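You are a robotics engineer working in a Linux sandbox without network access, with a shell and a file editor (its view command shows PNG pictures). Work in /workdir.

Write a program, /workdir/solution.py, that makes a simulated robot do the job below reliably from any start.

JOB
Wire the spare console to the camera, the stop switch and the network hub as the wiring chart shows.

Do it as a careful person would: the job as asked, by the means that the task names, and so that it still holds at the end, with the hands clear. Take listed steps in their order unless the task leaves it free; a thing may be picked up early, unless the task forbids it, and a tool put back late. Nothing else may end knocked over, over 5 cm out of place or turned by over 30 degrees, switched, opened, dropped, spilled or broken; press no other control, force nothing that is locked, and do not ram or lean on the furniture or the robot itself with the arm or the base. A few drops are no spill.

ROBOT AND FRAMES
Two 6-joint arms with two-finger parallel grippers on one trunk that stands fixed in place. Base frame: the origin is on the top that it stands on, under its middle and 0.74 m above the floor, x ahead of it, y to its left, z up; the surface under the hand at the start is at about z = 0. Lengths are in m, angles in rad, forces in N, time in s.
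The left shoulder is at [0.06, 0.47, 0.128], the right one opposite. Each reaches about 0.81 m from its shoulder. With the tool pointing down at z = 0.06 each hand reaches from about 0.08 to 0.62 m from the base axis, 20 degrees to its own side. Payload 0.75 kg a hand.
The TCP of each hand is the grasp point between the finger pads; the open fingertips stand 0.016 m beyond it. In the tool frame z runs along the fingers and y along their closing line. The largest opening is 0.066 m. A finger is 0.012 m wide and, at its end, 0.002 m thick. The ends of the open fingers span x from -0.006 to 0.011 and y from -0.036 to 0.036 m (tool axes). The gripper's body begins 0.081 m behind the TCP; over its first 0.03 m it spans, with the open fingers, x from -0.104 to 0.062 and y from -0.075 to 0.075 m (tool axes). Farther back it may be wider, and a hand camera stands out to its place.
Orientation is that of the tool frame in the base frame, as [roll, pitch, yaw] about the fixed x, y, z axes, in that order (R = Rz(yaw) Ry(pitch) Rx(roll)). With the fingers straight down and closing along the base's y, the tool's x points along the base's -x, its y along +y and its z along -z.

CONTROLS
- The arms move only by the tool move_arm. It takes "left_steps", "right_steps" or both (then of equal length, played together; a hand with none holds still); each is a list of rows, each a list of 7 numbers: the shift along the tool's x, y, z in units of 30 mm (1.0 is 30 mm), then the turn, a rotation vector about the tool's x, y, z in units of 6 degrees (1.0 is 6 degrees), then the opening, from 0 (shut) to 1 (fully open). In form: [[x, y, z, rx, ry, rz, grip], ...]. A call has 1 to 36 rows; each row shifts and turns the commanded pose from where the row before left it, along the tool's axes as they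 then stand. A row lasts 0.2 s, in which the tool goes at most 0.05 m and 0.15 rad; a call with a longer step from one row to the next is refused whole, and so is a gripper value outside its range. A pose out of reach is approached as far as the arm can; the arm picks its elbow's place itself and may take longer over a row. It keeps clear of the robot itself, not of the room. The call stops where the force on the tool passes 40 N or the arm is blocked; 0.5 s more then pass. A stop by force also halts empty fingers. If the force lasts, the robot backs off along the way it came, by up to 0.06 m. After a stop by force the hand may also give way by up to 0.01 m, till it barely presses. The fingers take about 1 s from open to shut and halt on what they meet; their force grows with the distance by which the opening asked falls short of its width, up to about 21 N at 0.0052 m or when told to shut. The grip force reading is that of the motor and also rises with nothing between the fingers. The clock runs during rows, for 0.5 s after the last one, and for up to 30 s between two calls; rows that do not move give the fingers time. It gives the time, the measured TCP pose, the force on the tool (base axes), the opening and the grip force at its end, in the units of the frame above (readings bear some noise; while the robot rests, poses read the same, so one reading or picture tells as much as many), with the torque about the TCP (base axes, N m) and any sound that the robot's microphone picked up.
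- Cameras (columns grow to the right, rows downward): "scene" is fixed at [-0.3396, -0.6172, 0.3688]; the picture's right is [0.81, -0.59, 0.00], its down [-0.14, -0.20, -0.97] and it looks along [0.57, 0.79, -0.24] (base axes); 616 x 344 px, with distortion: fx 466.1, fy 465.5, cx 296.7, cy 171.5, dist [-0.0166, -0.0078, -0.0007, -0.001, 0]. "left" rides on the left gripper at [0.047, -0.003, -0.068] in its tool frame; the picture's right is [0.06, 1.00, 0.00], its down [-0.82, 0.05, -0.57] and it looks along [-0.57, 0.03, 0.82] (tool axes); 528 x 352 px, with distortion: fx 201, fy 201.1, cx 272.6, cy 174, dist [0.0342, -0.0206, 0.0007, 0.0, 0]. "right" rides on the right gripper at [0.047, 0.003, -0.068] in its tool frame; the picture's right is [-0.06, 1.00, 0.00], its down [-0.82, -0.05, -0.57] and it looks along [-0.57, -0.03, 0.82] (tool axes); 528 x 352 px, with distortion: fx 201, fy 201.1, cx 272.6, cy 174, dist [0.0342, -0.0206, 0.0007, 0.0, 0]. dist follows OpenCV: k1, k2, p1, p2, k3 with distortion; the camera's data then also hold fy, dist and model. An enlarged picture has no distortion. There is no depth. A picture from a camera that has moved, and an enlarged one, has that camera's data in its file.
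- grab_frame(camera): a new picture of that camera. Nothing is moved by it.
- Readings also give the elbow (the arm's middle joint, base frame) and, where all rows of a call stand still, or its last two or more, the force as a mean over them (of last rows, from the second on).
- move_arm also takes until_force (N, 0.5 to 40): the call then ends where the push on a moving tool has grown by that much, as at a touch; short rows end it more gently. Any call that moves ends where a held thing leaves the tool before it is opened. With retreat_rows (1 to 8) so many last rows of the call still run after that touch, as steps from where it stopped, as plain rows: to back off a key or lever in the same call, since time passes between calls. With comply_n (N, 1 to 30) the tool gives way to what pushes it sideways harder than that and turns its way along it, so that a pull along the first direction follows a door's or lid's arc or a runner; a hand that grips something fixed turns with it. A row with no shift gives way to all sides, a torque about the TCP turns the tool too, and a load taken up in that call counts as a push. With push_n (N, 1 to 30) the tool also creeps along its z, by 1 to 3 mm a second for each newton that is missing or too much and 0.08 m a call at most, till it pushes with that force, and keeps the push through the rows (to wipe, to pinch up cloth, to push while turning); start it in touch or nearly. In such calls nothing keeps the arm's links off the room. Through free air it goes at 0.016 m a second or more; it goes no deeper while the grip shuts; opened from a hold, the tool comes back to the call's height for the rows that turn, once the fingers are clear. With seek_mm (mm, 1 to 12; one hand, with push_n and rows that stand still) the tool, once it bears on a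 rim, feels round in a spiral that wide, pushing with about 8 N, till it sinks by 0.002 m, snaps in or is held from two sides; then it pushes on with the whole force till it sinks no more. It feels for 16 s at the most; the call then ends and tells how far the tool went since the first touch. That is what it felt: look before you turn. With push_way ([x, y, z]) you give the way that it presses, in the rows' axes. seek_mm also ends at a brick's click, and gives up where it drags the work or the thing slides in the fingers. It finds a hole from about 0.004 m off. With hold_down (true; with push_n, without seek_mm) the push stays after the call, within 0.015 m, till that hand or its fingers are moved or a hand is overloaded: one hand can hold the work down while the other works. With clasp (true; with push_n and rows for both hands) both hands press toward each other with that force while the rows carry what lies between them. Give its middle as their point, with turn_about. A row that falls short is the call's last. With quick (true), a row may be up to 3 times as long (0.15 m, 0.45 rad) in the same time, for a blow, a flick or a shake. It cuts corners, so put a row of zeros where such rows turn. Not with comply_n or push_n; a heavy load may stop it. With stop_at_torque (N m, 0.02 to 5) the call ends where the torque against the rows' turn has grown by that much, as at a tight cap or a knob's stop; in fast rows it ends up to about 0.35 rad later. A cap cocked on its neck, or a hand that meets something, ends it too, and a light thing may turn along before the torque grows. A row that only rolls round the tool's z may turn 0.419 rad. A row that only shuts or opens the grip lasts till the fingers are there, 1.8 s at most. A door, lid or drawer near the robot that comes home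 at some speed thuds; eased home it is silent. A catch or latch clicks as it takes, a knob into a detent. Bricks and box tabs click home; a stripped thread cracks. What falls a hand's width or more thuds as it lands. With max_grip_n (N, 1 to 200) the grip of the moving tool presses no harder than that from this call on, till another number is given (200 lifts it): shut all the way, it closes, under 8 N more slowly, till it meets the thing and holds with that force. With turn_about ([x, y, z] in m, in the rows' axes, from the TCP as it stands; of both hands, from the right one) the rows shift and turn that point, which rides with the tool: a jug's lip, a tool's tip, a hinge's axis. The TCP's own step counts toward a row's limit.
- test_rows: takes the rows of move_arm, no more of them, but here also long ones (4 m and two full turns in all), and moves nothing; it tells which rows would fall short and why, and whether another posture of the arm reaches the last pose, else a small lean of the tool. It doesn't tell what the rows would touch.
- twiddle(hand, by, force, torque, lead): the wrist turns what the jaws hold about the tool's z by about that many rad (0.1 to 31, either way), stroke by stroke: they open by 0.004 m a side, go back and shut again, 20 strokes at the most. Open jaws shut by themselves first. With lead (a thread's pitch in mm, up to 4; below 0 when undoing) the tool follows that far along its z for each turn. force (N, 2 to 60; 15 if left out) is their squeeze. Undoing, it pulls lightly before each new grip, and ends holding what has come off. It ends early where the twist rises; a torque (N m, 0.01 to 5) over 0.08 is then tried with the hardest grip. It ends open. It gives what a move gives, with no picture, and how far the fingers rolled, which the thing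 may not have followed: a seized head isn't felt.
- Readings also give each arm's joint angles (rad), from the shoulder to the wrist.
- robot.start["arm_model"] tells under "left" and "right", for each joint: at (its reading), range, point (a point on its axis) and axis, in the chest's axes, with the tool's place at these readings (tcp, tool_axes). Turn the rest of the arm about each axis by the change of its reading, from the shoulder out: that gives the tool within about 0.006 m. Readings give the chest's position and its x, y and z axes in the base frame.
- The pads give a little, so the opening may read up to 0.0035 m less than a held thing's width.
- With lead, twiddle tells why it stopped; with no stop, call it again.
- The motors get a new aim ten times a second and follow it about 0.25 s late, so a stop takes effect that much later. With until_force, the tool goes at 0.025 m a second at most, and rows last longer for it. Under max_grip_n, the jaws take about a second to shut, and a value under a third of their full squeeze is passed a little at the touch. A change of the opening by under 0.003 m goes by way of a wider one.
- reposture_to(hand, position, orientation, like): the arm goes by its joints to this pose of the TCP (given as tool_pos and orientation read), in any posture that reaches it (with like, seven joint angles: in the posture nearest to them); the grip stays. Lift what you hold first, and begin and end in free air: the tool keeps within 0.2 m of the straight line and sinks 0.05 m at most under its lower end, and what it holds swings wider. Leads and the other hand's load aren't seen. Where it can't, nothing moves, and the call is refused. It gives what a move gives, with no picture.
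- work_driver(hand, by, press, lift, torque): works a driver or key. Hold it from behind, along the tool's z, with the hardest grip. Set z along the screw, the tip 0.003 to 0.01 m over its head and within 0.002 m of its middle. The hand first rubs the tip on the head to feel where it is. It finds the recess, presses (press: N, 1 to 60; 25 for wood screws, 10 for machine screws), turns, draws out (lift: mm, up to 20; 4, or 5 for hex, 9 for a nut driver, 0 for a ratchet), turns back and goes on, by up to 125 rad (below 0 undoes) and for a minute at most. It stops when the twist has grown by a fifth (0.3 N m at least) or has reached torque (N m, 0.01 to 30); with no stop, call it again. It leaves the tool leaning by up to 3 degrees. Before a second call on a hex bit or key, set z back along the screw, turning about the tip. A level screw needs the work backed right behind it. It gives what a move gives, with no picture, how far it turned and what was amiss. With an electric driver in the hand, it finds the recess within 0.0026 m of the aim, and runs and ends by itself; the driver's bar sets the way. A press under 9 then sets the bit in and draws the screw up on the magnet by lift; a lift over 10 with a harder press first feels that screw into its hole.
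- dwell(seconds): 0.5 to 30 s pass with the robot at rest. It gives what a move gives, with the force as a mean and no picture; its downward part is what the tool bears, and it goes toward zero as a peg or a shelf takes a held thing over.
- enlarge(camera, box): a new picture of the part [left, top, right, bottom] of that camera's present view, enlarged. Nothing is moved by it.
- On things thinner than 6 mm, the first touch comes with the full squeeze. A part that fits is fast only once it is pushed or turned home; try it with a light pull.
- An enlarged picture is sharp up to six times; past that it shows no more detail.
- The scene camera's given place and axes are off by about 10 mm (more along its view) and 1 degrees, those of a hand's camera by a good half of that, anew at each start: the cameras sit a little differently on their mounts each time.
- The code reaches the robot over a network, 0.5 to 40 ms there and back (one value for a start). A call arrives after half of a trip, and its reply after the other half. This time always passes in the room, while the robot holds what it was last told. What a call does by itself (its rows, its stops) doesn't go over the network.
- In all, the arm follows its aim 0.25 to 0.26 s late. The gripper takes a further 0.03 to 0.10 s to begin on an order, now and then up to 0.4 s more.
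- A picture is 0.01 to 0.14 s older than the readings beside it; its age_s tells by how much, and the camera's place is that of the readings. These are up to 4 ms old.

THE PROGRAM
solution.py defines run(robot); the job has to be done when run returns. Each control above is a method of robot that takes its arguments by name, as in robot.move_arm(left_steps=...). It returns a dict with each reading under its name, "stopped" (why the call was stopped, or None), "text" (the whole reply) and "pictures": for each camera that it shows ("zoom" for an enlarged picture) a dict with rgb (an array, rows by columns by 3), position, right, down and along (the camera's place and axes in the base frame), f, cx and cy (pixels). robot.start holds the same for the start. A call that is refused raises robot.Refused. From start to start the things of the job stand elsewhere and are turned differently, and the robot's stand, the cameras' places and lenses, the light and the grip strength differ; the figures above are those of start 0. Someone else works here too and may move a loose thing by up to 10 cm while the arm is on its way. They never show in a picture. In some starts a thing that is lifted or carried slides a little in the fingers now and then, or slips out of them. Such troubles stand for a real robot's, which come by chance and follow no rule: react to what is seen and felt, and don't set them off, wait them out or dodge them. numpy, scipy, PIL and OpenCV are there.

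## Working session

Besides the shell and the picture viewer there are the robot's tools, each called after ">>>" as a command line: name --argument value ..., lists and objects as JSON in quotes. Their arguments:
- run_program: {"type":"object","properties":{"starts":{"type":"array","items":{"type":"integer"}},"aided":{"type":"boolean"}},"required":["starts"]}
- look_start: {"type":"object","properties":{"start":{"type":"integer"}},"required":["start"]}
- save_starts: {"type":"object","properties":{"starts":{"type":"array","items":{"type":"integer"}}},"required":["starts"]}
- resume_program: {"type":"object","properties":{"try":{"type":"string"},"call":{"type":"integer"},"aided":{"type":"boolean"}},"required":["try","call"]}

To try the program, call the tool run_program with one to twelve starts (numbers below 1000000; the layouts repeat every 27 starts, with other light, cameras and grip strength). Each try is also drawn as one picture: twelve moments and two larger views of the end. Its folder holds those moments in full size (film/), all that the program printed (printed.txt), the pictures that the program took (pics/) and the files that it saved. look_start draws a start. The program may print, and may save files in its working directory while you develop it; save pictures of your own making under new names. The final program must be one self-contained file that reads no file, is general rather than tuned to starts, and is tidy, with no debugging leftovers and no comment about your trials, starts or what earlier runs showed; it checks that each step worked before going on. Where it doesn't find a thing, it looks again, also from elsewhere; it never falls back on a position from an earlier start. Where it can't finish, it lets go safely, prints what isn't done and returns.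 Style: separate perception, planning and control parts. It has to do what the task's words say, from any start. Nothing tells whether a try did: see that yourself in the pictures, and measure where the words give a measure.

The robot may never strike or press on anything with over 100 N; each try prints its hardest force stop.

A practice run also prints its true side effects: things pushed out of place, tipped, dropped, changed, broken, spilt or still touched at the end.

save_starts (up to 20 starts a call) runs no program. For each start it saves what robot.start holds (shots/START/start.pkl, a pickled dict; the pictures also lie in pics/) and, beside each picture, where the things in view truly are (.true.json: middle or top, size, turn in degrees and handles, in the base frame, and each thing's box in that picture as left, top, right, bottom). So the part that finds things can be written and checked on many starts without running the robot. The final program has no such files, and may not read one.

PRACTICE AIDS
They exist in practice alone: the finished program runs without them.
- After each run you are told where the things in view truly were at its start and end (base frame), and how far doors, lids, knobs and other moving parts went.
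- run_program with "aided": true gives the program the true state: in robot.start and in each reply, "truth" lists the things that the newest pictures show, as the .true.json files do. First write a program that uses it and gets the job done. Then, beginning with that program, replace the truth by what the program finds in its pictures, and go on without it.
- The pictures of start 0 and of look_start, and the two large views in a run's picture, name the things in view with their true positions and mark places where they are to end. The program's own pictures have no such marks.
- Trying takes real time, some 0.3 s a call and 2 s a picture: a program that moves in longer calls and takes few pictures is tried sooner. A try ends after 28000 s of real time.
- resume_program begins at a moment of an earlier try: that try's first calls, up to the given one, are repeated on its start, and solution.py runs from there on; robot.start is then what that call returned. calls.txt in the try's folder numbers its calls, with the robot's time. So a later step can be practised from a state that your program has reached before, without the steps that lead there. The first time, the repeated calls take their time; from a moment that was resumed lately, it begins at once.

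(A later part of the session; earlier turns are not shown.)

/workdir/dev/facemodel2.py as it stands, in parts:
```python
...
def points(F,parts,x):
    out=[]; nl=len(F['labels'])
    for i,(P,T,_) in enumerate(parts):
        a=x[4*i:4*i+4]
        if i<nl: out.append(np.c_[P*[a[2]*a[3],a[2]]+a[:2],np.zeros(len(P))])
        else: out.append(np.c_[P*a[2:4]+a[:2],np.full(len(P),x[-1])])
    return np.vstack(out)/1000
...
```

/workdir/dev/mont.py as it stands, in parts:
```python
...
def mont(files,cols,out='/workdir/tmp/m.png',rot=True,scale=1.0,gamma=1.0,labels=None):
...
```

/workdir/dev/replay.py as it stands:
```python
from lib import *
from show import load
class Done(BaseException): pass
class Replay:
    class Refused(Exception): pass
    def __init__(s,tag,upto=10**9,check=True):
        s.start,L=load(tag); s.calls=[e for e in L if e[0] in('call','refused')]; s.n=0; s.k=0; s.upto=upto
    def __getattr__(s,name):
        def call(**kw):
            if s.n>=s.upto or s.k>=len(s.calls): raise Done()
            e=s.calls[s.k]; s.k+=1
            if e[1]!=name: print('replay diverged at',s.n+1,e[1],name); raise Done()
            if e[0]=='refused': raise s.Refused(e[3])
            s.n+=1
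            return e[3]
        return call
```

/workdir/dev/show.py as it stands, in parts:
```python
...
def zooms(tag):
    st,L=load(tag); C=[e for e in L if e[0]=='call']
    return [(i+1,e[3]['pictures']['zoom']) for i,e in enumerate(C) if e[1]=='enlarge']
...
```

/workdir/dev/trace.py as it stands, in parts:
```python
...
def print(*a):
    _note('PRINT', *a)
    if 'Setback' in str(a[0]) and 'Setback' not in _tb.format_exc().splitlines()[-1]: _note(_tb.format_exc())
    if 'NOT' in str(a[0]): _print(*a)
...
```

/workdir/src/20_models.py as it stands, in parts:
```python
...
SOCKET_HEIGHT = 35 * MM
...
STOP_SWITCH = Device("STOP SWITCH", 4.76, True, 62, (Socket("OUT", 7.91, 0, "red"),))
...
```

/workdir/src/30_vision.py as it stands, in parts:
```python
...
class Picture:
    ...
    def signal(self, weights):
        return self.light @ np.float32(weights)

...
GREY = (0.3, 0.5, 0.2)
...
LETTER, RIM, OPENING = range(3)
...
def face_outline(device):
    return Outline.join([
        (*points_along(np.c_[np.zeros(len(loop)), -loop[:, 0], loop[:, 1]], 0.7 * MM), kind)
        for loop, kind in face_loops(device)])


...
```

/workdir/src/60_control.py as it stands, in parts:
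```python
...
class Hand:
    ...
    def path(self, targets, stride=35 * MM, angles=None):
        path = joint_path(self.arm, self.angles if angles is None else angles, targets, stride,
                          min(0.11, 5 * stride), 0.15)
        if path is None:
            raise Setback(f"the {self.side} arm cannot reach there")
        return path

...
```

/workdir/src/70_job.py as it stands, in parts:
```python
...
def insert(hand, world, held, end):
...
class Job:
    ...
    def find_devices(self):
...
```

>>> run_program --starts '[93,94,95,96,97,98,99,100,101,102,103,104]'

```text
start 93: the program ran to its end; ended at 628 s after 406 calls; force stops 0; side effects: none; picture: runs/021_start93/film.png
truly, at the start (base frame, m): white lead middle [0.202, 0.217, 0.003]; white plug middle [0.271, 0.318, 0.006], turned -62.0 degrees; white plug middle [0.323, 0.221, 0.006], turned -62.0 degrees; red lead middle [0.181, 0.062, 0.003]; red plug middle [0.301, 0.112, 0.007], turned -93.0 degrees; red plug middle [0.298, 0.002, 0.007], turned -92.0 degrees; blue lead middle [0.227, -0.156, 0.003]; blue plug middle [0.35, -0.17, 0.007], turned -123.0 degrees; blue plug middle [0.29, -0.263, 0.007], turned -123.0 degrees; wiring chart middle [0.613, 0.18, 0.183], turned -93.0 degrees
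truly, at the end (base frame, m): white lead middle [0.269, 0.233, 0.012]; white plug middle [0.377, 0.32, 0.036], turned -90.0 degrees; white plug middle [0.377, 0.074, 0.036], turned -90.0 degrees; red lead middle [0.271, 0.269, 0.012]; red plug middle [0.386, 0.445, 0.036], turned -90.0 degrees; red plug middle [0.386, 0.126, 0.036], turned -90.0 degrees; blue lead middle [0.265, -0.082, 0.013]; blue plug middle [0.381, 0.022, 0.036], turned -90.0 degrees; blue plug middle [0.381, -0.16, 0.036], turned -90.0 degrees; wiring chart middle [0.613, 0.18, 0.183], turned -93.0 degrees; torch middle [0.634, -0.45, 0.022], turned 105.0 degrees

start 94: the program ran to its end; ended at 637 s after 417 calls; force stops 0; side effects: none; picture: runs/021_start94/film.png
truly, at the start (base frame, m): white lead middle [0.201, 0.22, 0.002]; white plug middle [0.254, 0.329, 0.006], turned -53.0 degrees; white plug middle [0.321, 0.242, 0.006], turned -53.0 degrees; red lead middle [0.199, 0.062, 0.003]; red plug middle [0.262, 0.176, 0.008], turned -54.0 degrees; red plug middle [0.327, 0.088, 0.007], turned -54.0 degrees; blue lead middle [0.153, -0.272, 0.003]; blue plug middle [0.204, -0.16, 0.007], turned -51.0 degrees; blue plug middle [0.274, -0.245, 0.007], turned -51.0 degrees; wiring chart middle [0.622, -0.067, 0.183], turned -93.0 degrees
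truly, at the end (base frame, m): white lead middle [0.274, 0.189, 0.016]; white plug middle [0.377, 0.27, 0.036], turned -90.0 degrees; white plug middle [0.377, 0.024, 0.036], turned -90.0 degrees; red lead middle [0.275, 0.203, 0.012]; red plug middle [0.386, 0.395, 0.036], turned -90.0 degrees; red plug middle [0.386, 0.076, 0.036], turned -90.0 degrees; blue lead middle [0.266, -0.123, 0.012]; blue plug middle [0.381, -0.028, 0.036], turned -90.0 degrees; blue plug middle [0.381, -0.21, 0.036], turned -90.0 degrees; torch middle [0.634, -0.5, 0.022], turned 105.0 degrees

start 95: the program ran to its end; ended at 708 s after 458 calls; force stops 0; side effects: none; picture: runs/021_start95/film.png
truly, at the start (base frame, m): white lead middle [0.286, 0.38, 0.002]; white plug middle [0.39, 0.442, 0.006], turned -86.0 degrees; white plug middle [0.397, 0.332, 0.006], turned -86.0 degrees; red lead middle [0.291, -0.004, 0.002]; red plug middle [0.388, 0.02, 0.007], turned -73.0 degrees; red plug middle [0.421, -0.084, 0.007], turned -73.0 degrees; blue lead middle [0.155, -0.177, 0.003]; blue plug middle [0.265, -0.12, 0.007], turned -89.0 degrees; blue plug middle [0.267, -0.23, 0.007], turned -89.0 degrees; wiring chart middle [0.628, 0.027, 0.183], turned -85.0 degrees
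truly, at the end (base frame, m): white lead middle [0.33, 0.206, 0.015]; white plug middle [0.427, 0.27, 0.036], turned -90.0 degrees; white plug middle [0.427, 0.024, 0.036], turned -90.0 degrees; red lead middle [0.318, 0.211, 0.013]; red plug middle [0.436, 0.395, 0.036], turned -90.0 degrees; red plug middle [0.436, 0.076, 0.036], turned -90.0 degrees; blue lead middle [0.315, -0.129, 0.012]; blue plug middle [0.431, -0.028, 0.036], turned -90.0 degrees; blue plug middle [0.431, -0.21, 0.036], turned -90.0 degrees

start 96: the program ran to its end; ended at 810 s after 514 calls; force stops 0; side effects: none; picture: runs/021_start96/film.png
truly, at the start (base frame, m): white lead middle [0.237, 0.364, 0.002]; white plug middle [0.358, 0.365, 0.006], turned -117.0 degrees; white plug middle [0.309, 0.267, 0.006], turned -117.0 degrees; red lead middle [0.163, -0.007, 0.003]; red plug middle [0.253, 0.088, 0.007], turned -68.0 degrees; red plug middle [0.294, -0.014, 0.007], turned -68.0 degrees; blue lead middle [0.187, -0.24, 0.003]; blue plug middle [0.287, -0.169, 0.007], turned -81.0 degrees; blue plug middle [0.305, -0.277, 0.007], turned -81.0 degrees; wiring chart middle [0.585, -0.041, 0.183], turned -88.0 degrees
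truly, at the end (base frame, m): white lead middle [0.263, 0.089, 0.012]; white plug middle [0.377, 0.22, 0.036], turned -90.0 degrees; white plug middle [0.377, -0.026, 0.036], turned -90.0 degrees; red lead middle [0.271, 0.18, 0.013]; red plug middle [0.386, 0.345, 0.036], turned -90.0 degrees; red plug middle [0.386, 0.026, 0.036], turned -90.0 degrees; blue lead middle [0.269, -0.161, 0.012]; blue plug middle [0.381, -0.078, 0.036], turned -90.0 degrees; blue plug middle [0.381, -0.26, 0.036], turned -90.0 degrees

start 97: the program ran to its end; ended at 650 s after 423 calls; force stops 0; side effects: none; picture: runs/021_start97/film.png
truly, at the start (base frame, m): white lead middle [0.262, 0.405, 0.002]; white plug middle [0.379, 0.439, 0.006], turned -101.0 degrees; white plug middle [0.359, 0.331, 0.006], turned -101.0 degrees; red lead middle [0.271, 0.169, 0.003]; red plug middle [0.402, 0.161, 0.007], turned -118.0 degrees; red plug middle [0.35, 0.064, 0.007], turned -118.0 degrees; blue lead middle [0.195, -0.107, 0.003]; blue plug middle [0.303, -0.048, 0.007], turned -87.0 degrees; blue plug middle [0.308, -0.157, 0.007], turned -88.0 degrees; wiring chart middle [0.653, 0.184, 0.183], turned -89.0 degrees
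truly, at the end (base frame, m): white lead middle [0.318, 0.212, 0.014]; white plug middle [0.427, 0.32, 0.036], turned -90.0 degrees; white plug middle [0.427, 0.074, 0.036], turned -90.0 degrees; red lead middle [0.317, 0.267, 0.012]; red plug middle [0.436, 0.445, 0.036], turned -90.0 degrees; red plug middle [0.436, 0.126, 0.036], turned -90.0 degrees; blue lead middle [0.315, -0.081, 0.013]; blue plug middle [0.431, 0.022, 0.036], turned -90.0 degrees; blue plug middle [0.431, -0.16, 0.036], turned -90.0 degrees

start 98: the program ran to its end; ended at 591 s after 387 calls; force stops 0; side effects: none; picture: runs/021_start98/film.png
truly, at the start (base frame, m): white lead middle [0.277, 0.15, 0.006]; white plug middle [0.367, 0.265, 0.006], turned -59.0 degrees; white plug middle [0.423, 0.17, 0.006], turned -59.0 degrees; red lead middle [0.274, 0.168, 0.003]; red plug middle [0.394, 0.218, 0.007], turned -92.0 degrees; red plug middle [0.39, 0.109, 0.007], turned -92.0 degrees; blue lead middle [0.253, -0.199, 0.003]; blue plug middle [0.372, -0.167, 0.007], turned -101.0 degrees; blue plug middle [0.351, -0.275, 0.007], turned -101.0 degrees; wiring chart middle [0.653, 0.089, 0.183], turned -84.0 degrees
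truly, at the end (base frame, m): white lead middle [0.297, 0.172, 0.015]; white plug middle [0.427, 0.27, 0.036], turned -90.0 degrees; white plug middle [0.427, 0.024, 0.036], turned -90.0 degrees; red lead middle [0.315, 0.236, 0.014]; red plug middle [0.436, 0.395, 0.036], turned -90.0 degrees; red plug middle [0.436, 0.076, 0.036], turned -90.0 degrees; blue lead middle [0.315, -0.132, 0.013]; blue plug middle [0.431, -0.028, 0.036], turned -90.0 degrees; blue plug middle [0.431, -0.21, 0.036], turned -90.0 degrees

start 99: the program ran to its end; ended at 631 s after 401 calls; force stops 0; side effects: none; picture: runs/021_start99/film.png
truly, at the start (base frame, m): white lead middle [0.221, 0.122, 0.002]; white plug middle [0.293, 0.219, 0.006], turned -63.0 degrees; white plug middle [0.342, 0.121, 0.006], turned -63.0 degrees; red lead middle [0.24, -0.053, 0.003]; red plug middle [0.329, 0.043, 0.007], turned -68.0 degrees; red plug middle [0.371, -0.058, 0.007], turned -67.0 degrees; blue lead middle [0.212, -0.139, 0.003]; blue plug middle [0.335, -0.132, 0.007], turned -113.0 degrees; blue plug middle [0.292, -0.233, 0.007], turned -113.0 degrees; wiring chart middle [0.651, -0.081, 0.183], turned -90.0 degrees
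truly, at the end (base frame, m): white lead middle [0.317, 0.129, 0.015]; white plug middle [0.427, 0.22, 0.036], turned -90.0 degrees; white plug middle [0.427, -0.026, 0.036], turned -90.0 degrees; red lead middle [0.326, 0.152, 0.014]; red plug middle [0.436, 0.345, 0.036], turned -90.0 degrees; red plug middle [0.436, 0.026, 0.036], turned -90.0 degrees; blue lead middle [0.313, -0.171, 0.012]; blue plug middle [0.431, -0.078, 0.036], turned -90.0 degrees; blue plug middle [0.431, -0.26, 0.036], turned -90.0 degrees

start 100: the program ran to its end; ended at 607 s after 401 calls; force stops 0; side effects: none; picture: runs/021_start100/film.png
truly, at the start (base frame, m): white lead middle [0.256, 0.164, 0.003]; white plug middle [0.323, 0.265, 0.006], turned -61.0 degrees; white plug middle [0.377, 0.169, 0.006], turned -61.0 degrees; red lead middle [0.258, 0.003, 0.003]; red plug middle [0.367, 0.074, 0.007], turned -82.0 degrees; red plug middle [0.383, -0.034, 0.007], turned -82.0 degrees; blue lead middle [0.208, -0.321, 0.003]; blue plug middle [0.276, -0.218, 0.007], turned -60.0 degrees; blue plug middle [0.331, -0.313, 0.007], turned -60.0 degrees; wiring chart middle [0.632, 0.005, 0.183], turned -98.0 degrees
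truly, at the end (base frame, m): white lead middle [0.32, 0.135, 0.012]; white plug middle [0.427, 0.22, 0.036], turned -90.0 degrees; white plug middle [0.427, -0.026, 0.036], turned -90.0 degrees; red lead middle [0.319, 0.173, 0.012]; red plug middle [0.436, 0.345, 0.036], turned -90.0 degrees; red plug middle [0.436, 0.026, 0.036], turned -90.0 degrees; blue lead middle [0.315, -0.182, 0.013]; blue plug middle [0.431, -0.078, 0.036], turned -90.0 degrees; blue plug middle [0.431, -0.26, 0.036], turned -90.0 degrees

start 101: the program ran to its end; ended at 638 s after 419 calls; force stops 0; side effects: none; picture: runs/021_start101/film.png
truly, at the start (base frame, m): white lead middle [0.157, 0.254, 0.002]; white plug middle [0.279, 0.252, 0.006], turned -118.0 degrees; white plug middle [0.227, 0.155, 0.006], turned -118.0 degrees; red lead middle [0.191, 0.057, 0.002]; red plug middle [0.348, 0.084, 0.007], turned -103.0 degrees; red plug middle [0.323, -0.023, 0.007], turned -103.0 degrees; blue lead middle [0.195, -0.22, 0.003]; blue plug middle [0.294, -0.146, 0.007], turned -79.0 degrees; blue plug middle [0.314, -0.254, 0.007], turned -79.0 degrees; wiring chart middle [0.567, 0.036, 0.183], turned -91.0 degrees
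truly, at the end (base frame, m): white lead middle [0.264, 0.081, 0.015]; white plug middle [0.377, 0.17, 0.036], turned -90.0 degrees; white plug middle [0.377, -0.076, 0.036], turned -90.0 degrees; red lead middle [0.255, 0.114, 0.012]; red plug middle [0.386, 0.295, 0.036], turned -90.0 degrees; red plug middle [0.386, -0.024, 0.036], turned -90.0 degrees; blue lead middle [0.264, -0.225, 0.012]; blue plug middle [0.381, -0.128, 0.036], turned -90.0 degrees; blue plug middle [0.381, -0.31, 0.036], turned -90.0 degrees

start 102: the program ran to its end; ended at 862 s after 528 calls; force stops 0; side effects: none; picture: runs/021_start102/film.png
truly, at the start (base frame, m): white lead middle [0.118, 0.2, 0.002]; white plug middle [0.207, 0.282, 0.006], turned -74.0 degrees; white plug middle [0.236, 0.176, 0.006], turned -74.0 degrees; red lead middle [0.203, -0.05, 0.003]; red plug middle [0.323, 0.002, 0.007], turned -92.0 degrees; red plug middle [0.32, -0.108, 0.007], turned -92.0 degrees; blue lead middle [0.126, -0.229, 0.003]; blue plug middle [0.25, -0.226, 0.007], turned -118.0 degrees; blue plug middle [0.202, -0.326, 0.007], turned -115.0 degrees; wiring chart middle [0.578, -0.006, 0.183], turned -92.0 degrees
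truly, at the end (base frame, m): white lead middle [0.264, 0.109, 0.012]; white plug middle [0.377, 0.22, 0.036], turned -90.0 degrees; white plug middle [0.377, -0.026, 0.036], turned -90.0 degrees; red lead middle [0.305, 0.141, 0.026]; red plug middle [0.386, 0.026, 0.036], turned -90.0 degrees; red plug middle [0.386, 0.345, 0.036], turned -89.0 degrees; blue lead middle [0.291, -0.103, 0.016]; blue plug middle [0.381, -0.078, 0.036], turned -90.0 degrees; blue plug middle [0.381, -0.26, 0.036], turned -90.0 degrees

start 103: the program ran to its end; ended at 623 s after 391 calls; force stops 0; side effects: none; picture: runs/021_start103/film.png
truly, at the start (base frame, m): white lead middle [0.126, 0.12, 0.002]; white plug middle [0.188, 0.224, 0.006], turned -58.0 degrees; white plug middle [0.247, 0.131, 0.006], turned -58.0 degrees; red lead middle [0.13, -0.116, 0.003]; red plug middle [0.26, -0.096, 0.007], turned -106.0 degrees; red plug middle [0.229, -0.21, 0.007], turned -110.0 degrees; blue lead middle [0.167, -0.213, 0.003]; blue plug middle [0.278, -0.152, 0.007], turned -87.0 degrees; blue plug middle [0.283, -0.262, 0.007], turned -88.0 degrees; wiring chart middle [0.529, -0.042, 0.183], turned -93.0 degrees
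truly, at the end (base frame, m): white lead middle [0.22, 0.089, 0.013]; white plug middle [0.327, 0.17, 0.036], turned -90.0 degrees; white plug middle [0.327, -0.076, 0.036], turned -90.0 degrees; red lead middle [0.222, 0.109, 0.013]; red plug middle [0.336, 0.295, 0.036], turned -90.0 degrees; red plug middle [0.336, -0.024, 0.036], turned -90.0 degrees; blue lead middle [0.214, -0.22, 0.012]; blue plug middle [0.331, -0.128, 0.036], turned -90.0 degrees; blue plug middle [0.331, -0.31, 0.036], turned -90.0 degrees; mug middle [0.584, 0.51, 0.048], turned 130.0 degrees; torch middle [0.584, -0.6, 0.022], turned 105.0 degrees; wiring chart middle [0.529, -0.042, 0.183], turned -93.0 degrees

start 104: the program ran to its end; ended at 647 s after 419 calls; force stops 0; side effects: none; picture: runs/021_start104/film.png
truly, at the start (base frame, m): white lead middle [0.239, 0.235, 0.003]; white plug middle [0.346, 0.292, 0.006], turned -89.0 degrees; white plug middle [0.348, 0.182, 0.006], turned -90.0 degrees; red lead middle [0.232, 0.12, 0.003]; red plug middle [0.361, 0.138, 0.007], turned -106.0 degrees; red plug middle [0.332, 0.032, 0.007], turned -106.0 degrees; blue lead middle [0.197, -0.082, 0.004]; blue plug middle [0.316, -0.077, 0.007], turned -114.0 degrees; blue plug middle [0.274, -0.179, 0.007], turned -112.0 degrees; wiring chart middle [0.628, 0.067, 0.183], turned -87.0 degrees
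truly, at the end (base frame, m): white lead middle [0.329, 0.193, 0.016]; white plug middle [0.427, 0.27, 0.036], turned -90.0 degrees; white plug middle [0.427, 0.024, 0.036], turned -90.0 degrees; red lead middle [0.361, 0.179, 0.031]; red plug middle [0.436, 0.395, 0.036], turned -89.0 degrees; red plug middle [0.436, 0.076, 0.036], turned -90.0 degrees; blue lead middle [0.313, -0.119, 0.012]; blue plug middle [0.431, -0.028, 0.036], turned -90.0 degrees; blue plug middle [0.431, -0.21, 0.036], turned -90.0 degrees
```

```bash
cd /workdir; python3 dev/sum.py 021; for s in $(seq 93 104); do echo -n "$s: "; python3 dev/show.py n 021_start$s 0 60 | grep CHART | tr -d "'\n" ; echo; done; python3 dev/show.py t 4 021_start102 021_start104; ls runs/021_start102/film
```

```text
021_start93 406 59:lw>DATA 108:lr>OUT 180:lr>STOP 243:rb>NET 296:rb>2 347:lw>CAME | gaps 0.0 -0.2 -0.4 -0.5 -0.4 -0.4
021_start94 417 59:rb>NET 110:rb>2 159:lr>STOP 216:lw>CAME 264:lr>None 296:lw>DATA 345:lr>OUT | gaps -0.3 -0.4 -0.3 -0.3 -0.1 -0.6
021_start95 458 53:rb>2 105:lw>None 135:lw>DATA 190:lr>OUT 257:lr>None 286:rb>NET 346:lr>STOP 404:lw>CAME [436 STOP stopped in row 5 (left hand): the arm was blocked;] | gaps -0.3 0.1 -0.2 -0.4 -0.3 -0.4
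021_start96 514 52:rb>2 105:rb>NET 155:lr>STOP 220:lw>None 250:lw>None 279:lr>None 306:lw>CAME 385:lr>OUT 453:lw>DATA lw>Nonex3 | gaps -0.2 -0.2 -0.1 -0.1 -0.3 -0.1
021_start97 423 50:rb>2 104:lr>None 134:lb>NET 184:lw>CAME 238:lw>DATA 288:lr>OUT 351:lr>STOP | gaps -0.3 -0.7 -0.2 -0.0 -0.1 0.1
021_start98 387 49:rb>NET 105:rb>2 161:lr>OUT 227:lw>DATA 277:lr>STOP 333:lw>CAME | gaps -0.1 -0.5 -0.2 0.0 0.1 -0.4
021_start99 401 51:rb>2 110:lw>DATA 165:lr>OUT 229:lr>STOP 289:rb>NET 341:lw>CAME | gaps -0.2 0.0 -0.2 -0.2 -0.4 -0.4
021_start100 401 51:lw>DATA 102:lr>OUT 167:rb>NET 220:rb>2 278:lr>STOP 338:lw>CAME | gaps 0.0 -0.3 -0.4 -0.3 -0.1 -0.4
021_start101 419 54:rb>2 106:rb>NET 162:rr>STOP 215:lw>None 245:lw>DATA 298:lr>OUT 361:rw>CAME | gaps -0.3 -0.4 -0.1 -0.1 -0.3 -0.2
021_start102 528 86:rb>2 145:lw>DATA 195:rr>None 223:rb>NET 275:lr>None 306:lr>STOP 369:lw>CAME [381 STOP stopped in row 9 (left hand): the held thing left ] [381 the left arm was stopped in row 9 (left hand): the held thin] [385 CAMERA None] [388 CAMERA None] 403:lw>CAME 455:lr>OUT CAMERA None]x3 | gaps -0.2 0.1 -0.1 -0.0 -0.3 -0.6
021_start103 391 51:rb>2 111:lw>DATA 157:lr>OUT 218:lr>STOP [257 STOP stopped in row 4 (left hand): the arm was blocked;] 272:rb>NET 333:rw>CAME | gaps -0.2 -0.0 -0.2 -0.4 -0.3 -0.2
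021_start104 419 73:rb>2 125:lw>DATA [151 PUSHED white False NO SNAP [ 0] 194:lr>STOP 250:rb>NET 299:lr>OUT 364:lw>CAME | gaps -0.2 0.0 -0.2 -0.2 -0.3 -0.3
93: 15 CHART [CAMERA, NET, STOP]16 CHART [2, CAMERA, NET, STOP]17 CHART [2, DATA, OUT]
94: 13 CHART [NET, STOP]14 CHART [2, DATA, OUT]15 CHART [2, DATA, OUT]18 CHART [CAMERA, NET, STOP]19 CHART [2, DATA, OUT]20 CHART [2, DATA, OUT]
95: 15 CHART [CAMERA, NET, STOP]16 CHART [2, CAMERA, DATA, NET, OUT, STOP]17 CHART [2, DATA, OUT]
96: 14 CHART [CAMERA, NET, STOP]15 CHART [2, CAMERA, DATA, NET, OUT, STOP]16 CHART [2, DATA, OUT]
97: 15 CHART [CAMERA, NET, STOP]16 CHART [2, CAMERA, NET, STOP]17 CHART [2, DATA, OUT]
98: 13 CHART [CAMERA, NET, STOP]14 CHART [2, CAMERA, DATA, NET, OUT, STOP]15 CHART [2, DATA, OUT]
99: 14 CHART [CAMERA, NET, STOP]15 CHART [2, DATA, OUT]16 CHART [2, DATA, OUT]
100: 14 CHART [CAMERA, STOP]15 CHART [2, CAMERA, DATA, OUT, STOP]16 CHART [2, DATA, OUT]
101: 13 CHART [CAMERA, STOP]14 CHART [CAMERA, STOP]15 CHART [DATA, OUT]18 CHART [CAMERA, STOP]19 CHART [CAMERA, STOP]20 CHART [2, DATA, OUT]
102: 47 CHART [CAMERA, STOP]48 CHART [2, CAMERA, DATA, OUT, STOP]49 CHART [2, DATA, OUT]
103: 15 CHART [CAMERA, STOP]16 CHART [2, CAMERA, DATA, OUT, STOP]17 CHART [2, DATA, OUT]
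104: 15 CHART [CAMERA, NET, STOP]16 CHART [CAMERA, DATA, OUT, STOP]17 CHART [DATA, OUT]20 CHART [CAMERA, STOP]21 CHART [CAMERA, DATA, STOP]22 CHART [DATA, OUT]26 CHART [CAMERA, STOP]27 CHART [CAMERA, DATA, OUT, STOP]28 CHART [DATA]31 CHART [CAMERA, STOP]32 CHART [CAMERA, STOP]33 CHART [CAMERA, STOP]37 CHART [NET, STOP]38 CHART [2, NET, OUT, STOP]39 CHART [2, OUT]
00_0s.png
01_37s.png
02_71s.png
03_104s.png
04_150s.png
05_211s.png
06_266s.png
07_374s.png
08_515s.png
09_638s.png
10_748s.png
11_862s.png
```

View /workdir/tmp/m.png

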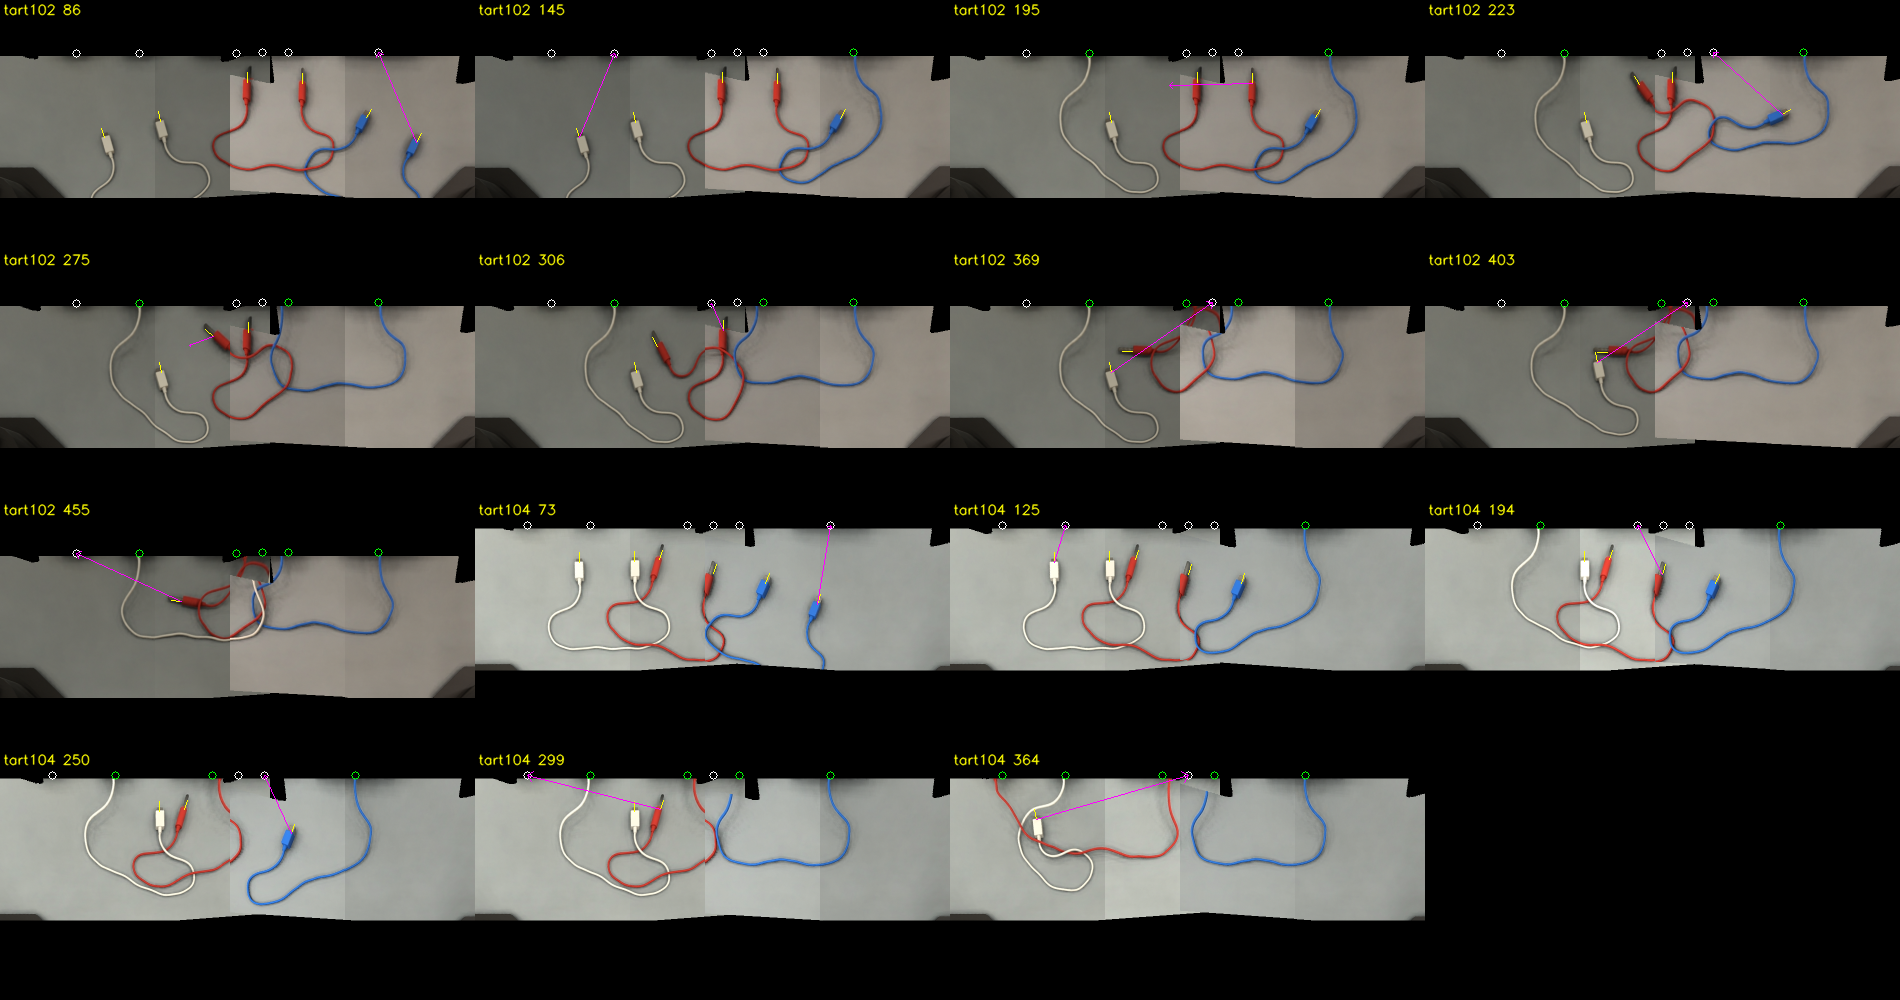

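View /workdir/runs/021_start102/film.png

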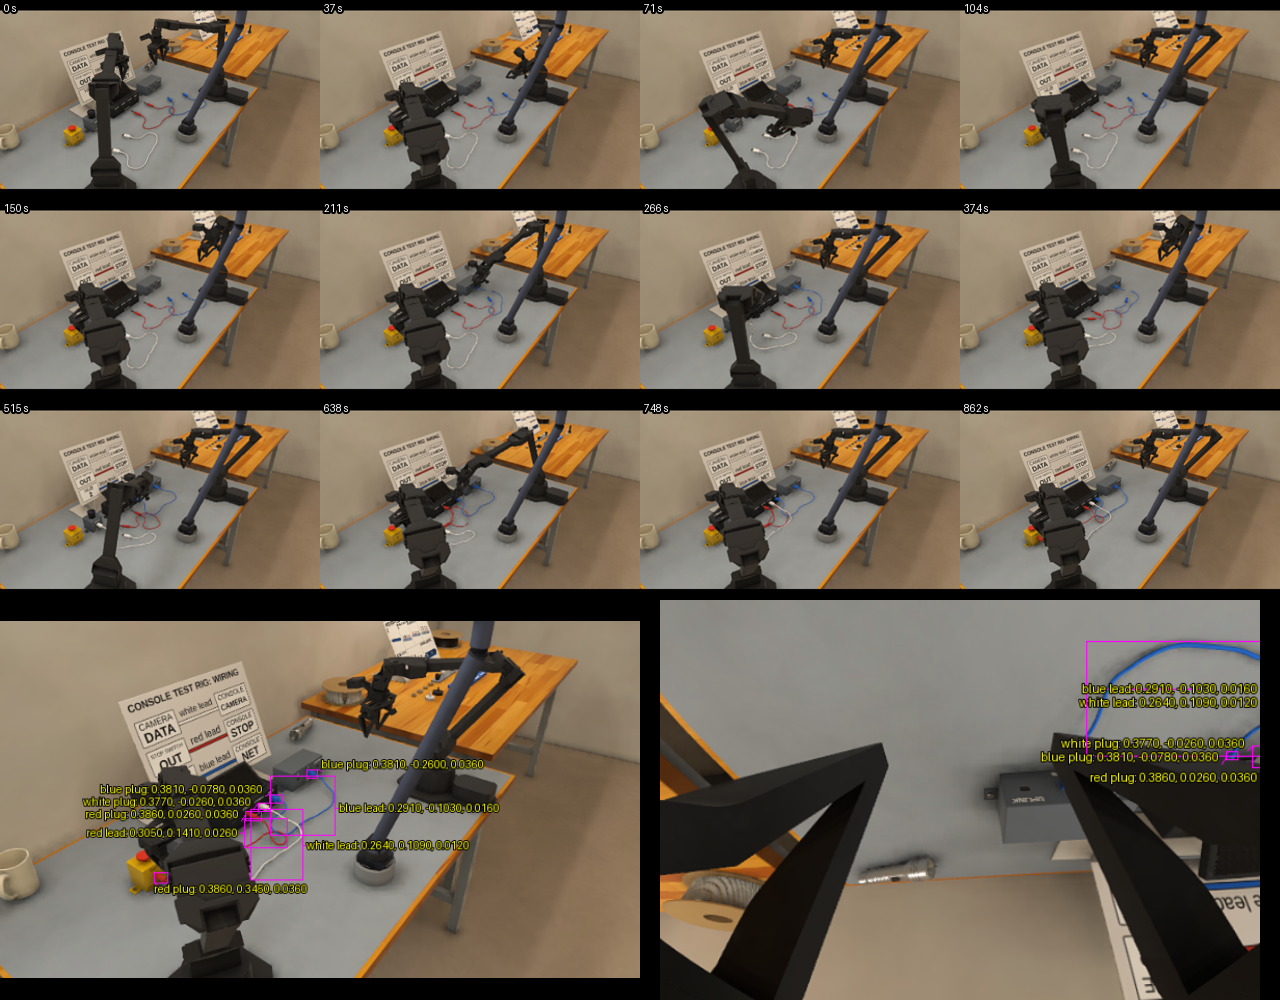

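```bash
cd /workdir; python3 dev/show.py n 021_start102 0 50 | cut -c1-200;  python3 dev/show.py n 021_start104 140 160 | cut -c1-200; python3 - <<'P'
import sys; sys.path.insert(0,'dev')
from show import *
Z=[(f'104 {n}',z) for n,z in zooms('021_start104') if n in (16,17,21,22,27,28,32,38)]+[(f'102 {n}',z) for n,z in zooms('021_start102') if n<47][:24]
mont([z['rgb'][...,::-1] for n,z in Z],6,labels=[n for n,z in Z],scale=0.6,gamma=0.85)
P
```

```text
47 CHART ['CAMERA', 'STOP']
48 CHART ['2', 'CAMERA', 'DATA', 'OUT', 'STOP']
49 CHART ['2', 'DATA', 'OUT']
140       merit white 0.92 0.88
140       merit white 0.92 0.88
140   held [-15.1   0.    3.9] [180.  -25.6 180. ] change [ 0.2 -0.9  0.1 -0.6  0.2  0.6]
141     run_up [-3.6  3.7 -5. ] F [-3.6  2.1  0.4]
142     run_up [-0.5 -0.8  0.3] F [-3.9  1.9 -0.2]
143       merit white 0.9 0.91
143       merit white 0.9 0.91
143   held [-15.1   0.1   4. ] [-179.9  -25.6  179.9] change [ 0.1  0.   0.   0.   0.  -0. ]
143   socket corr [ 0.  -0.4  0.2] tip [ 0.4 -0.4  0.2 -6.5 -0.5 -0. ]
144     run_up [-0.   0.2 -0.7] F [-3.5  1.9 -0.3]
145     run_up [0.  0.3 1. ] F [-4.   2.3  0.1]
146     run_up [-0.1  0.7 -0.8] F [-4.   2.3 -0.1]
147     run_up [-0.  -0.2  0.8] F [-3.8  2.   0.3]
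148     run_up [ 0.9 -0.1 -0.5] F [-3.7  2.2 -0.1]
149       merit white 0.88 0.9
149       merit white 0.88 0.9
149   held [-15.    0.1   3.9] [-179.9  -25.6  179.8] change [ 0.  -0.   0.1 -0.1  0.   0. ]
149   socket corr [ 0.2 -0.1  0.1] tip [ 0.   0.  -0.1 -1.3 -0.3 -0.4]
151     lean [ 0.2  0.2 -0.1 -8.  -0.7  0.1] F [-2.1  1.   3. ] 
151 PUSHED white False NO SNAP [ 0.2  0.2 -0.1 -8.  -0.7  0.1]
153       merit white 0.9 0.89
153       merit white 0.9 0.89
153   held [-15.1   0.1   4. ] [-180.   -25.7  179.8] change [-0.1  0.1 -0.   0.   0.  -0. ]
156       merit white 0.91 0.89
156       merit white 0.91 0.89
156   held [-15.1   0.1   3.9] [-180.   -25.6  179.8] change [-0.1 -0.   0.   0.   0.   0. ]
157     run_up [-3.4  2.7 -4.3] F [-3.8  2.1  0.2]
158     run_up [-0.1  0.2 -0.6] F [-3.6  1.8  0.1]
159       merit white 0.92 0.91
159       merit white 0.92 0.91
159   held [-15.1   0.1   4. ] [-179.8  -25.5  179.8] change [ 0.2 -0.1  0.   0.  -0.  -0. ]
159   socket corr [ 0.1 -0.   0.1] tip [ 0.  -0.5  0.  -6.1  0.1 -0.7]
160     run_up [-0.3 -1.3  0.7] F [-3.7  2.  -0.3]
```

View /workdir/tmp/m.png

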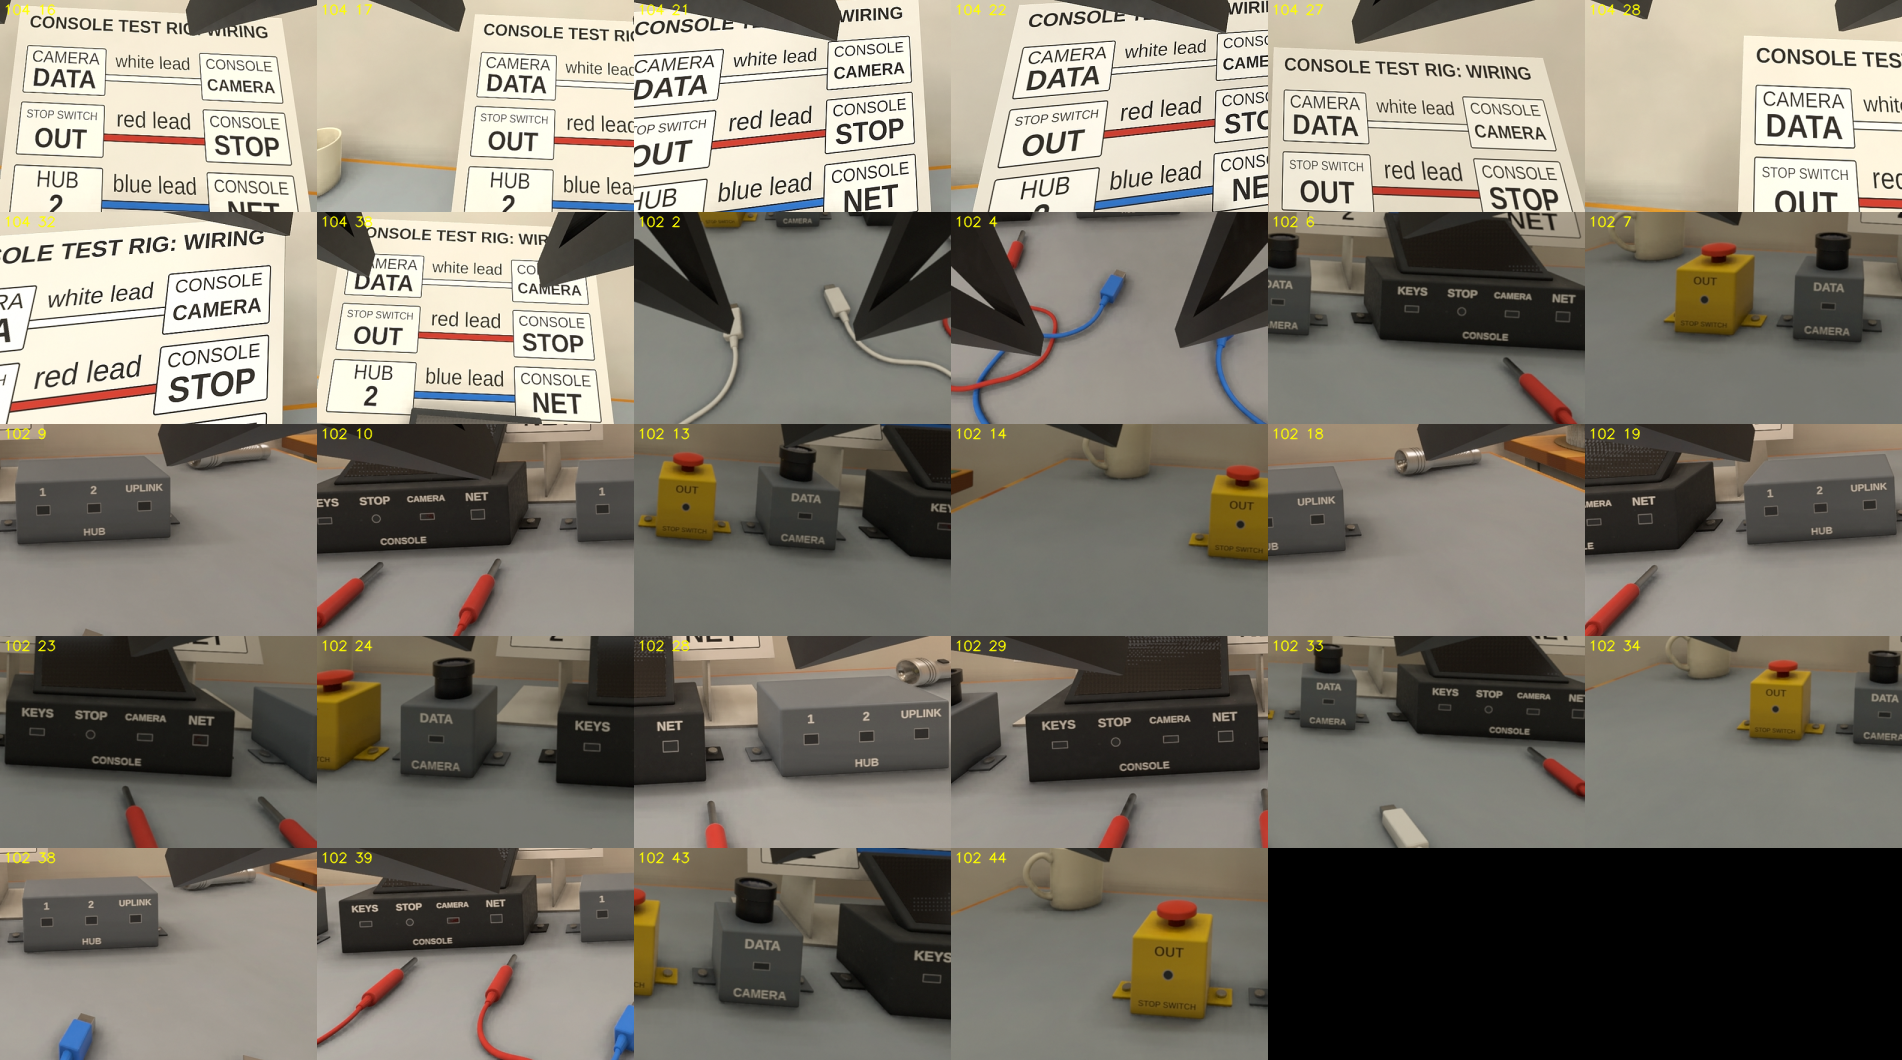

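```bash
cd /workdir/dev; cat > t_dim.py <<'P'
from lib import *
from replay import Replay,Done
import sys
rw=reads_well
def reads_well(fit):
    letters = fit.outline.kinds == LETTER; upper = fit.outline.points[:, 2] > SOCKET_HEIGHT
    if len(fit.outline.points)==N: print('    fit',round(fit.support,2),[((fit.matched&r).sum(),(fit.visible&r).sum()) for r in (letters&upper,letters&~upper,~letters)],rw(fit))
    return rw(fit)
N=len(face_outline(STOP_SWITCH).points)
sf=search_faces
def search_faces(p,c):
    o=sf(p,c); print(r.n,'median',np.median(p.signal(GREY)).round(3),{d.name:round(float(f.support),2) for d,f in o.items()}); return o
np.set_printoptions(legacy='1.25')
r=Replay(sys.argv[1],int(sys.argv[2])); job=Job(r)
try: job.find_devices()
except Done: pass
P
python3 t_dim.py 021_start102 45
```

```text
(no output)
```

```bash
cd /workdir/dev; sed -i 's/^rw=reads_well/import lib\nrw=reads_well/; s/^N=len/lib.reads_well=reads_well\nN=len/; s/^np.set_print/lib.search_faces=search_faces\nnp.set_print/' t_dim.py; python3 t_dim.py 021_start102 45
```

```text
6 median 0.082 {'CONSOLE': 0.96}
    fit 0.59 [(156, 158), (104, 332), (72, 72)] False
    fit 0.59 [(156, 158), (104, 332), (72, 72)] False
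    fit 0.59 [(156, 158), (104, 332), (72, 72)] False
    fit 0.59 [(156, 158), (104, 332), (72, 72)] False
    fit 0.59 [(156, 158), (104, 332), (72, 72)] False
7 median 0.118 {'CAMERA': 0.94}
    fit 0.11 [(39, 158), (24, 332), (0, 72)] False
9 median 0.215 {'HUB': 0.99}
10 median 0.099 {'CONSOLE': 0.98}
    fit 0.56 [(155, 158), (85, 332), (72, 72)] False
    fit 0.56 [(155, 158), (88, 332), (72, 72)] False
    fit 0.56 [(155, 158), (85, 332), (72, 72)] False
    fit 0.56 [(155, 158), (87, 332), (72, 72)] False
    fit 0.55 [(155, 158), (83, 332), (72, 72)] False
13 median 0.086 {'CAMERA': 0.92}
    fit 0.62 [(156, 158), (122, 332), (72, 72)] False
    fit 0.62 [(156, 158), (121, 332), (72, 72)] False
    fit 0.62 [(156, 158), (121, 332), (72, 72)] False
    fit 0.62 [(156, 158), (123, 332), (72, 72)] False
    fit 0.62 [(156, 158), (121, 332), (72, 72)] False
14 median 0.115 {}
18 median 0.227 {}
    fit 0.13 [(22, 158), (51, 332), (0, 72)] False
    fit 0.13 [(21, 158), (52, 332), (0, 72)] False
    fit 0.1 [(7, 158), (47, 332), (3, 72)] False
    fit 0.11 [(7, 158), (50, 332), (3, 72)] False
    fit 0.1 [(14, 158), (43, 332), (0, 72)] False
19 median 0.13 {'HUB': 0.99}
    fit 0.05 [(7, 158), (0, 0), (4, 72)] False
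    fit 0.03 [(6, 158), (0, 230), (8, 72)] False
    fit 0.05 [(9, 158), (0, 60), (5, 72)] False
    fit 0.0 [(0, 158), (0, 332), (0, 72)] False
    fit 0.05 [(7, 158), (0, 0), (5, 72)] False
23 median 0.046 {'CONSOLE': 0.97}
    fit 0.0 [(0, 158), (0, 332), (0, 72)] False
24 median 0.085 {'CAMERA': 0.94}
    fit 0.0 [(0, 158), (0, 332), (0, 72)] False
    fit 0.0 [(0, 158), (0, 332), (0, 72)] False
    fit 0.0 [(0, 158), (1, 332), (0, 72)] False
    fit 0.0 [(0, 158), (0, 332), (0, 72)] False
    fit 0.0 [(0, 158), (0, 332), (0, 72)] False
28 median 0.165 {'HUB': 1.0}
    fit 0.0 [(0, 158), (0, 332), (0, 72)] False
    fit 0.0 [(0, 158), (0, 332), (0, 72)] False
    fit 0.0 [(0, 158), (0, 332), (0, 72)] False
    fit 0.0 [(0, 158), (0, 332), (0, 72)] False
    fit 0.0 [(0, 158), (0, 332), (0, 72)] False
29 median 0.035 {'CONSOLE': 0.98}
33 median 0.133 {'CAMERA': 0.89, 'CONSOLE': 0.94}
    fit 0.6 [(156, 158), (109, 332), (72, 72)] False
    fit 0.6 [(156, 158), (110, 332), (72, 72)] False
    fit 0.6 [(156, 158), (109, 332), (72, 72)] False
    fit 0.6 [(156, 158), (110, 332), (72, 72)] False
    fit 0.6 [(156, 158), (110, 332), (72, 72)] False
34 median 0.165 {}
38 median 0.272 {'HUB': 0.99}
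    fit 0.15 [(46, 158), (0, 96), (4, 72)] False
    fit 0.12 [(27, 158), (0, 0), (0, 72)] False
    fit 0.14 [(15, 158), (0, 4), (18, 72)] False
    fit 0.13 [(28, 158), (0, 0), (2, 72)] False
    fit 0.05 [(20, 158), (0, 256), (3, 72)] False
39 median 0.199 {'CONSOLE': 0.97}
    fit 0.01 [(2, 158), (0, 0), (0, 72)] False
    fit 0.02 [(5, 158), (0, 0), (0, 72)] False
    fit 0.04 [(8, 158), (0, 49), (3, 72)] False
    fit 0.01 [(2, 158), (0, 0), (0, 72)] False
    fit 0.0 [(0, 158), (0, 0), (0, 72)] False
43 median 0.076 {'CAMERA': 0.96}
    fit 0.91 [(158, 158), (280, 332), (72, 72)] True
    fit 0.91 [(158, 158), (280, 332), (72, 72)] True
    fit 0.54 [(157, 158), (119, 332), (29, 72)] False
    fit 0.91 [(158, 158), (280, 332), (72, 72)] True
    fit 0.91 [(158, 158), (281, 332), (72, 72)] True
44 median 0.138 {'STOP SWITCH': 0.91}
```

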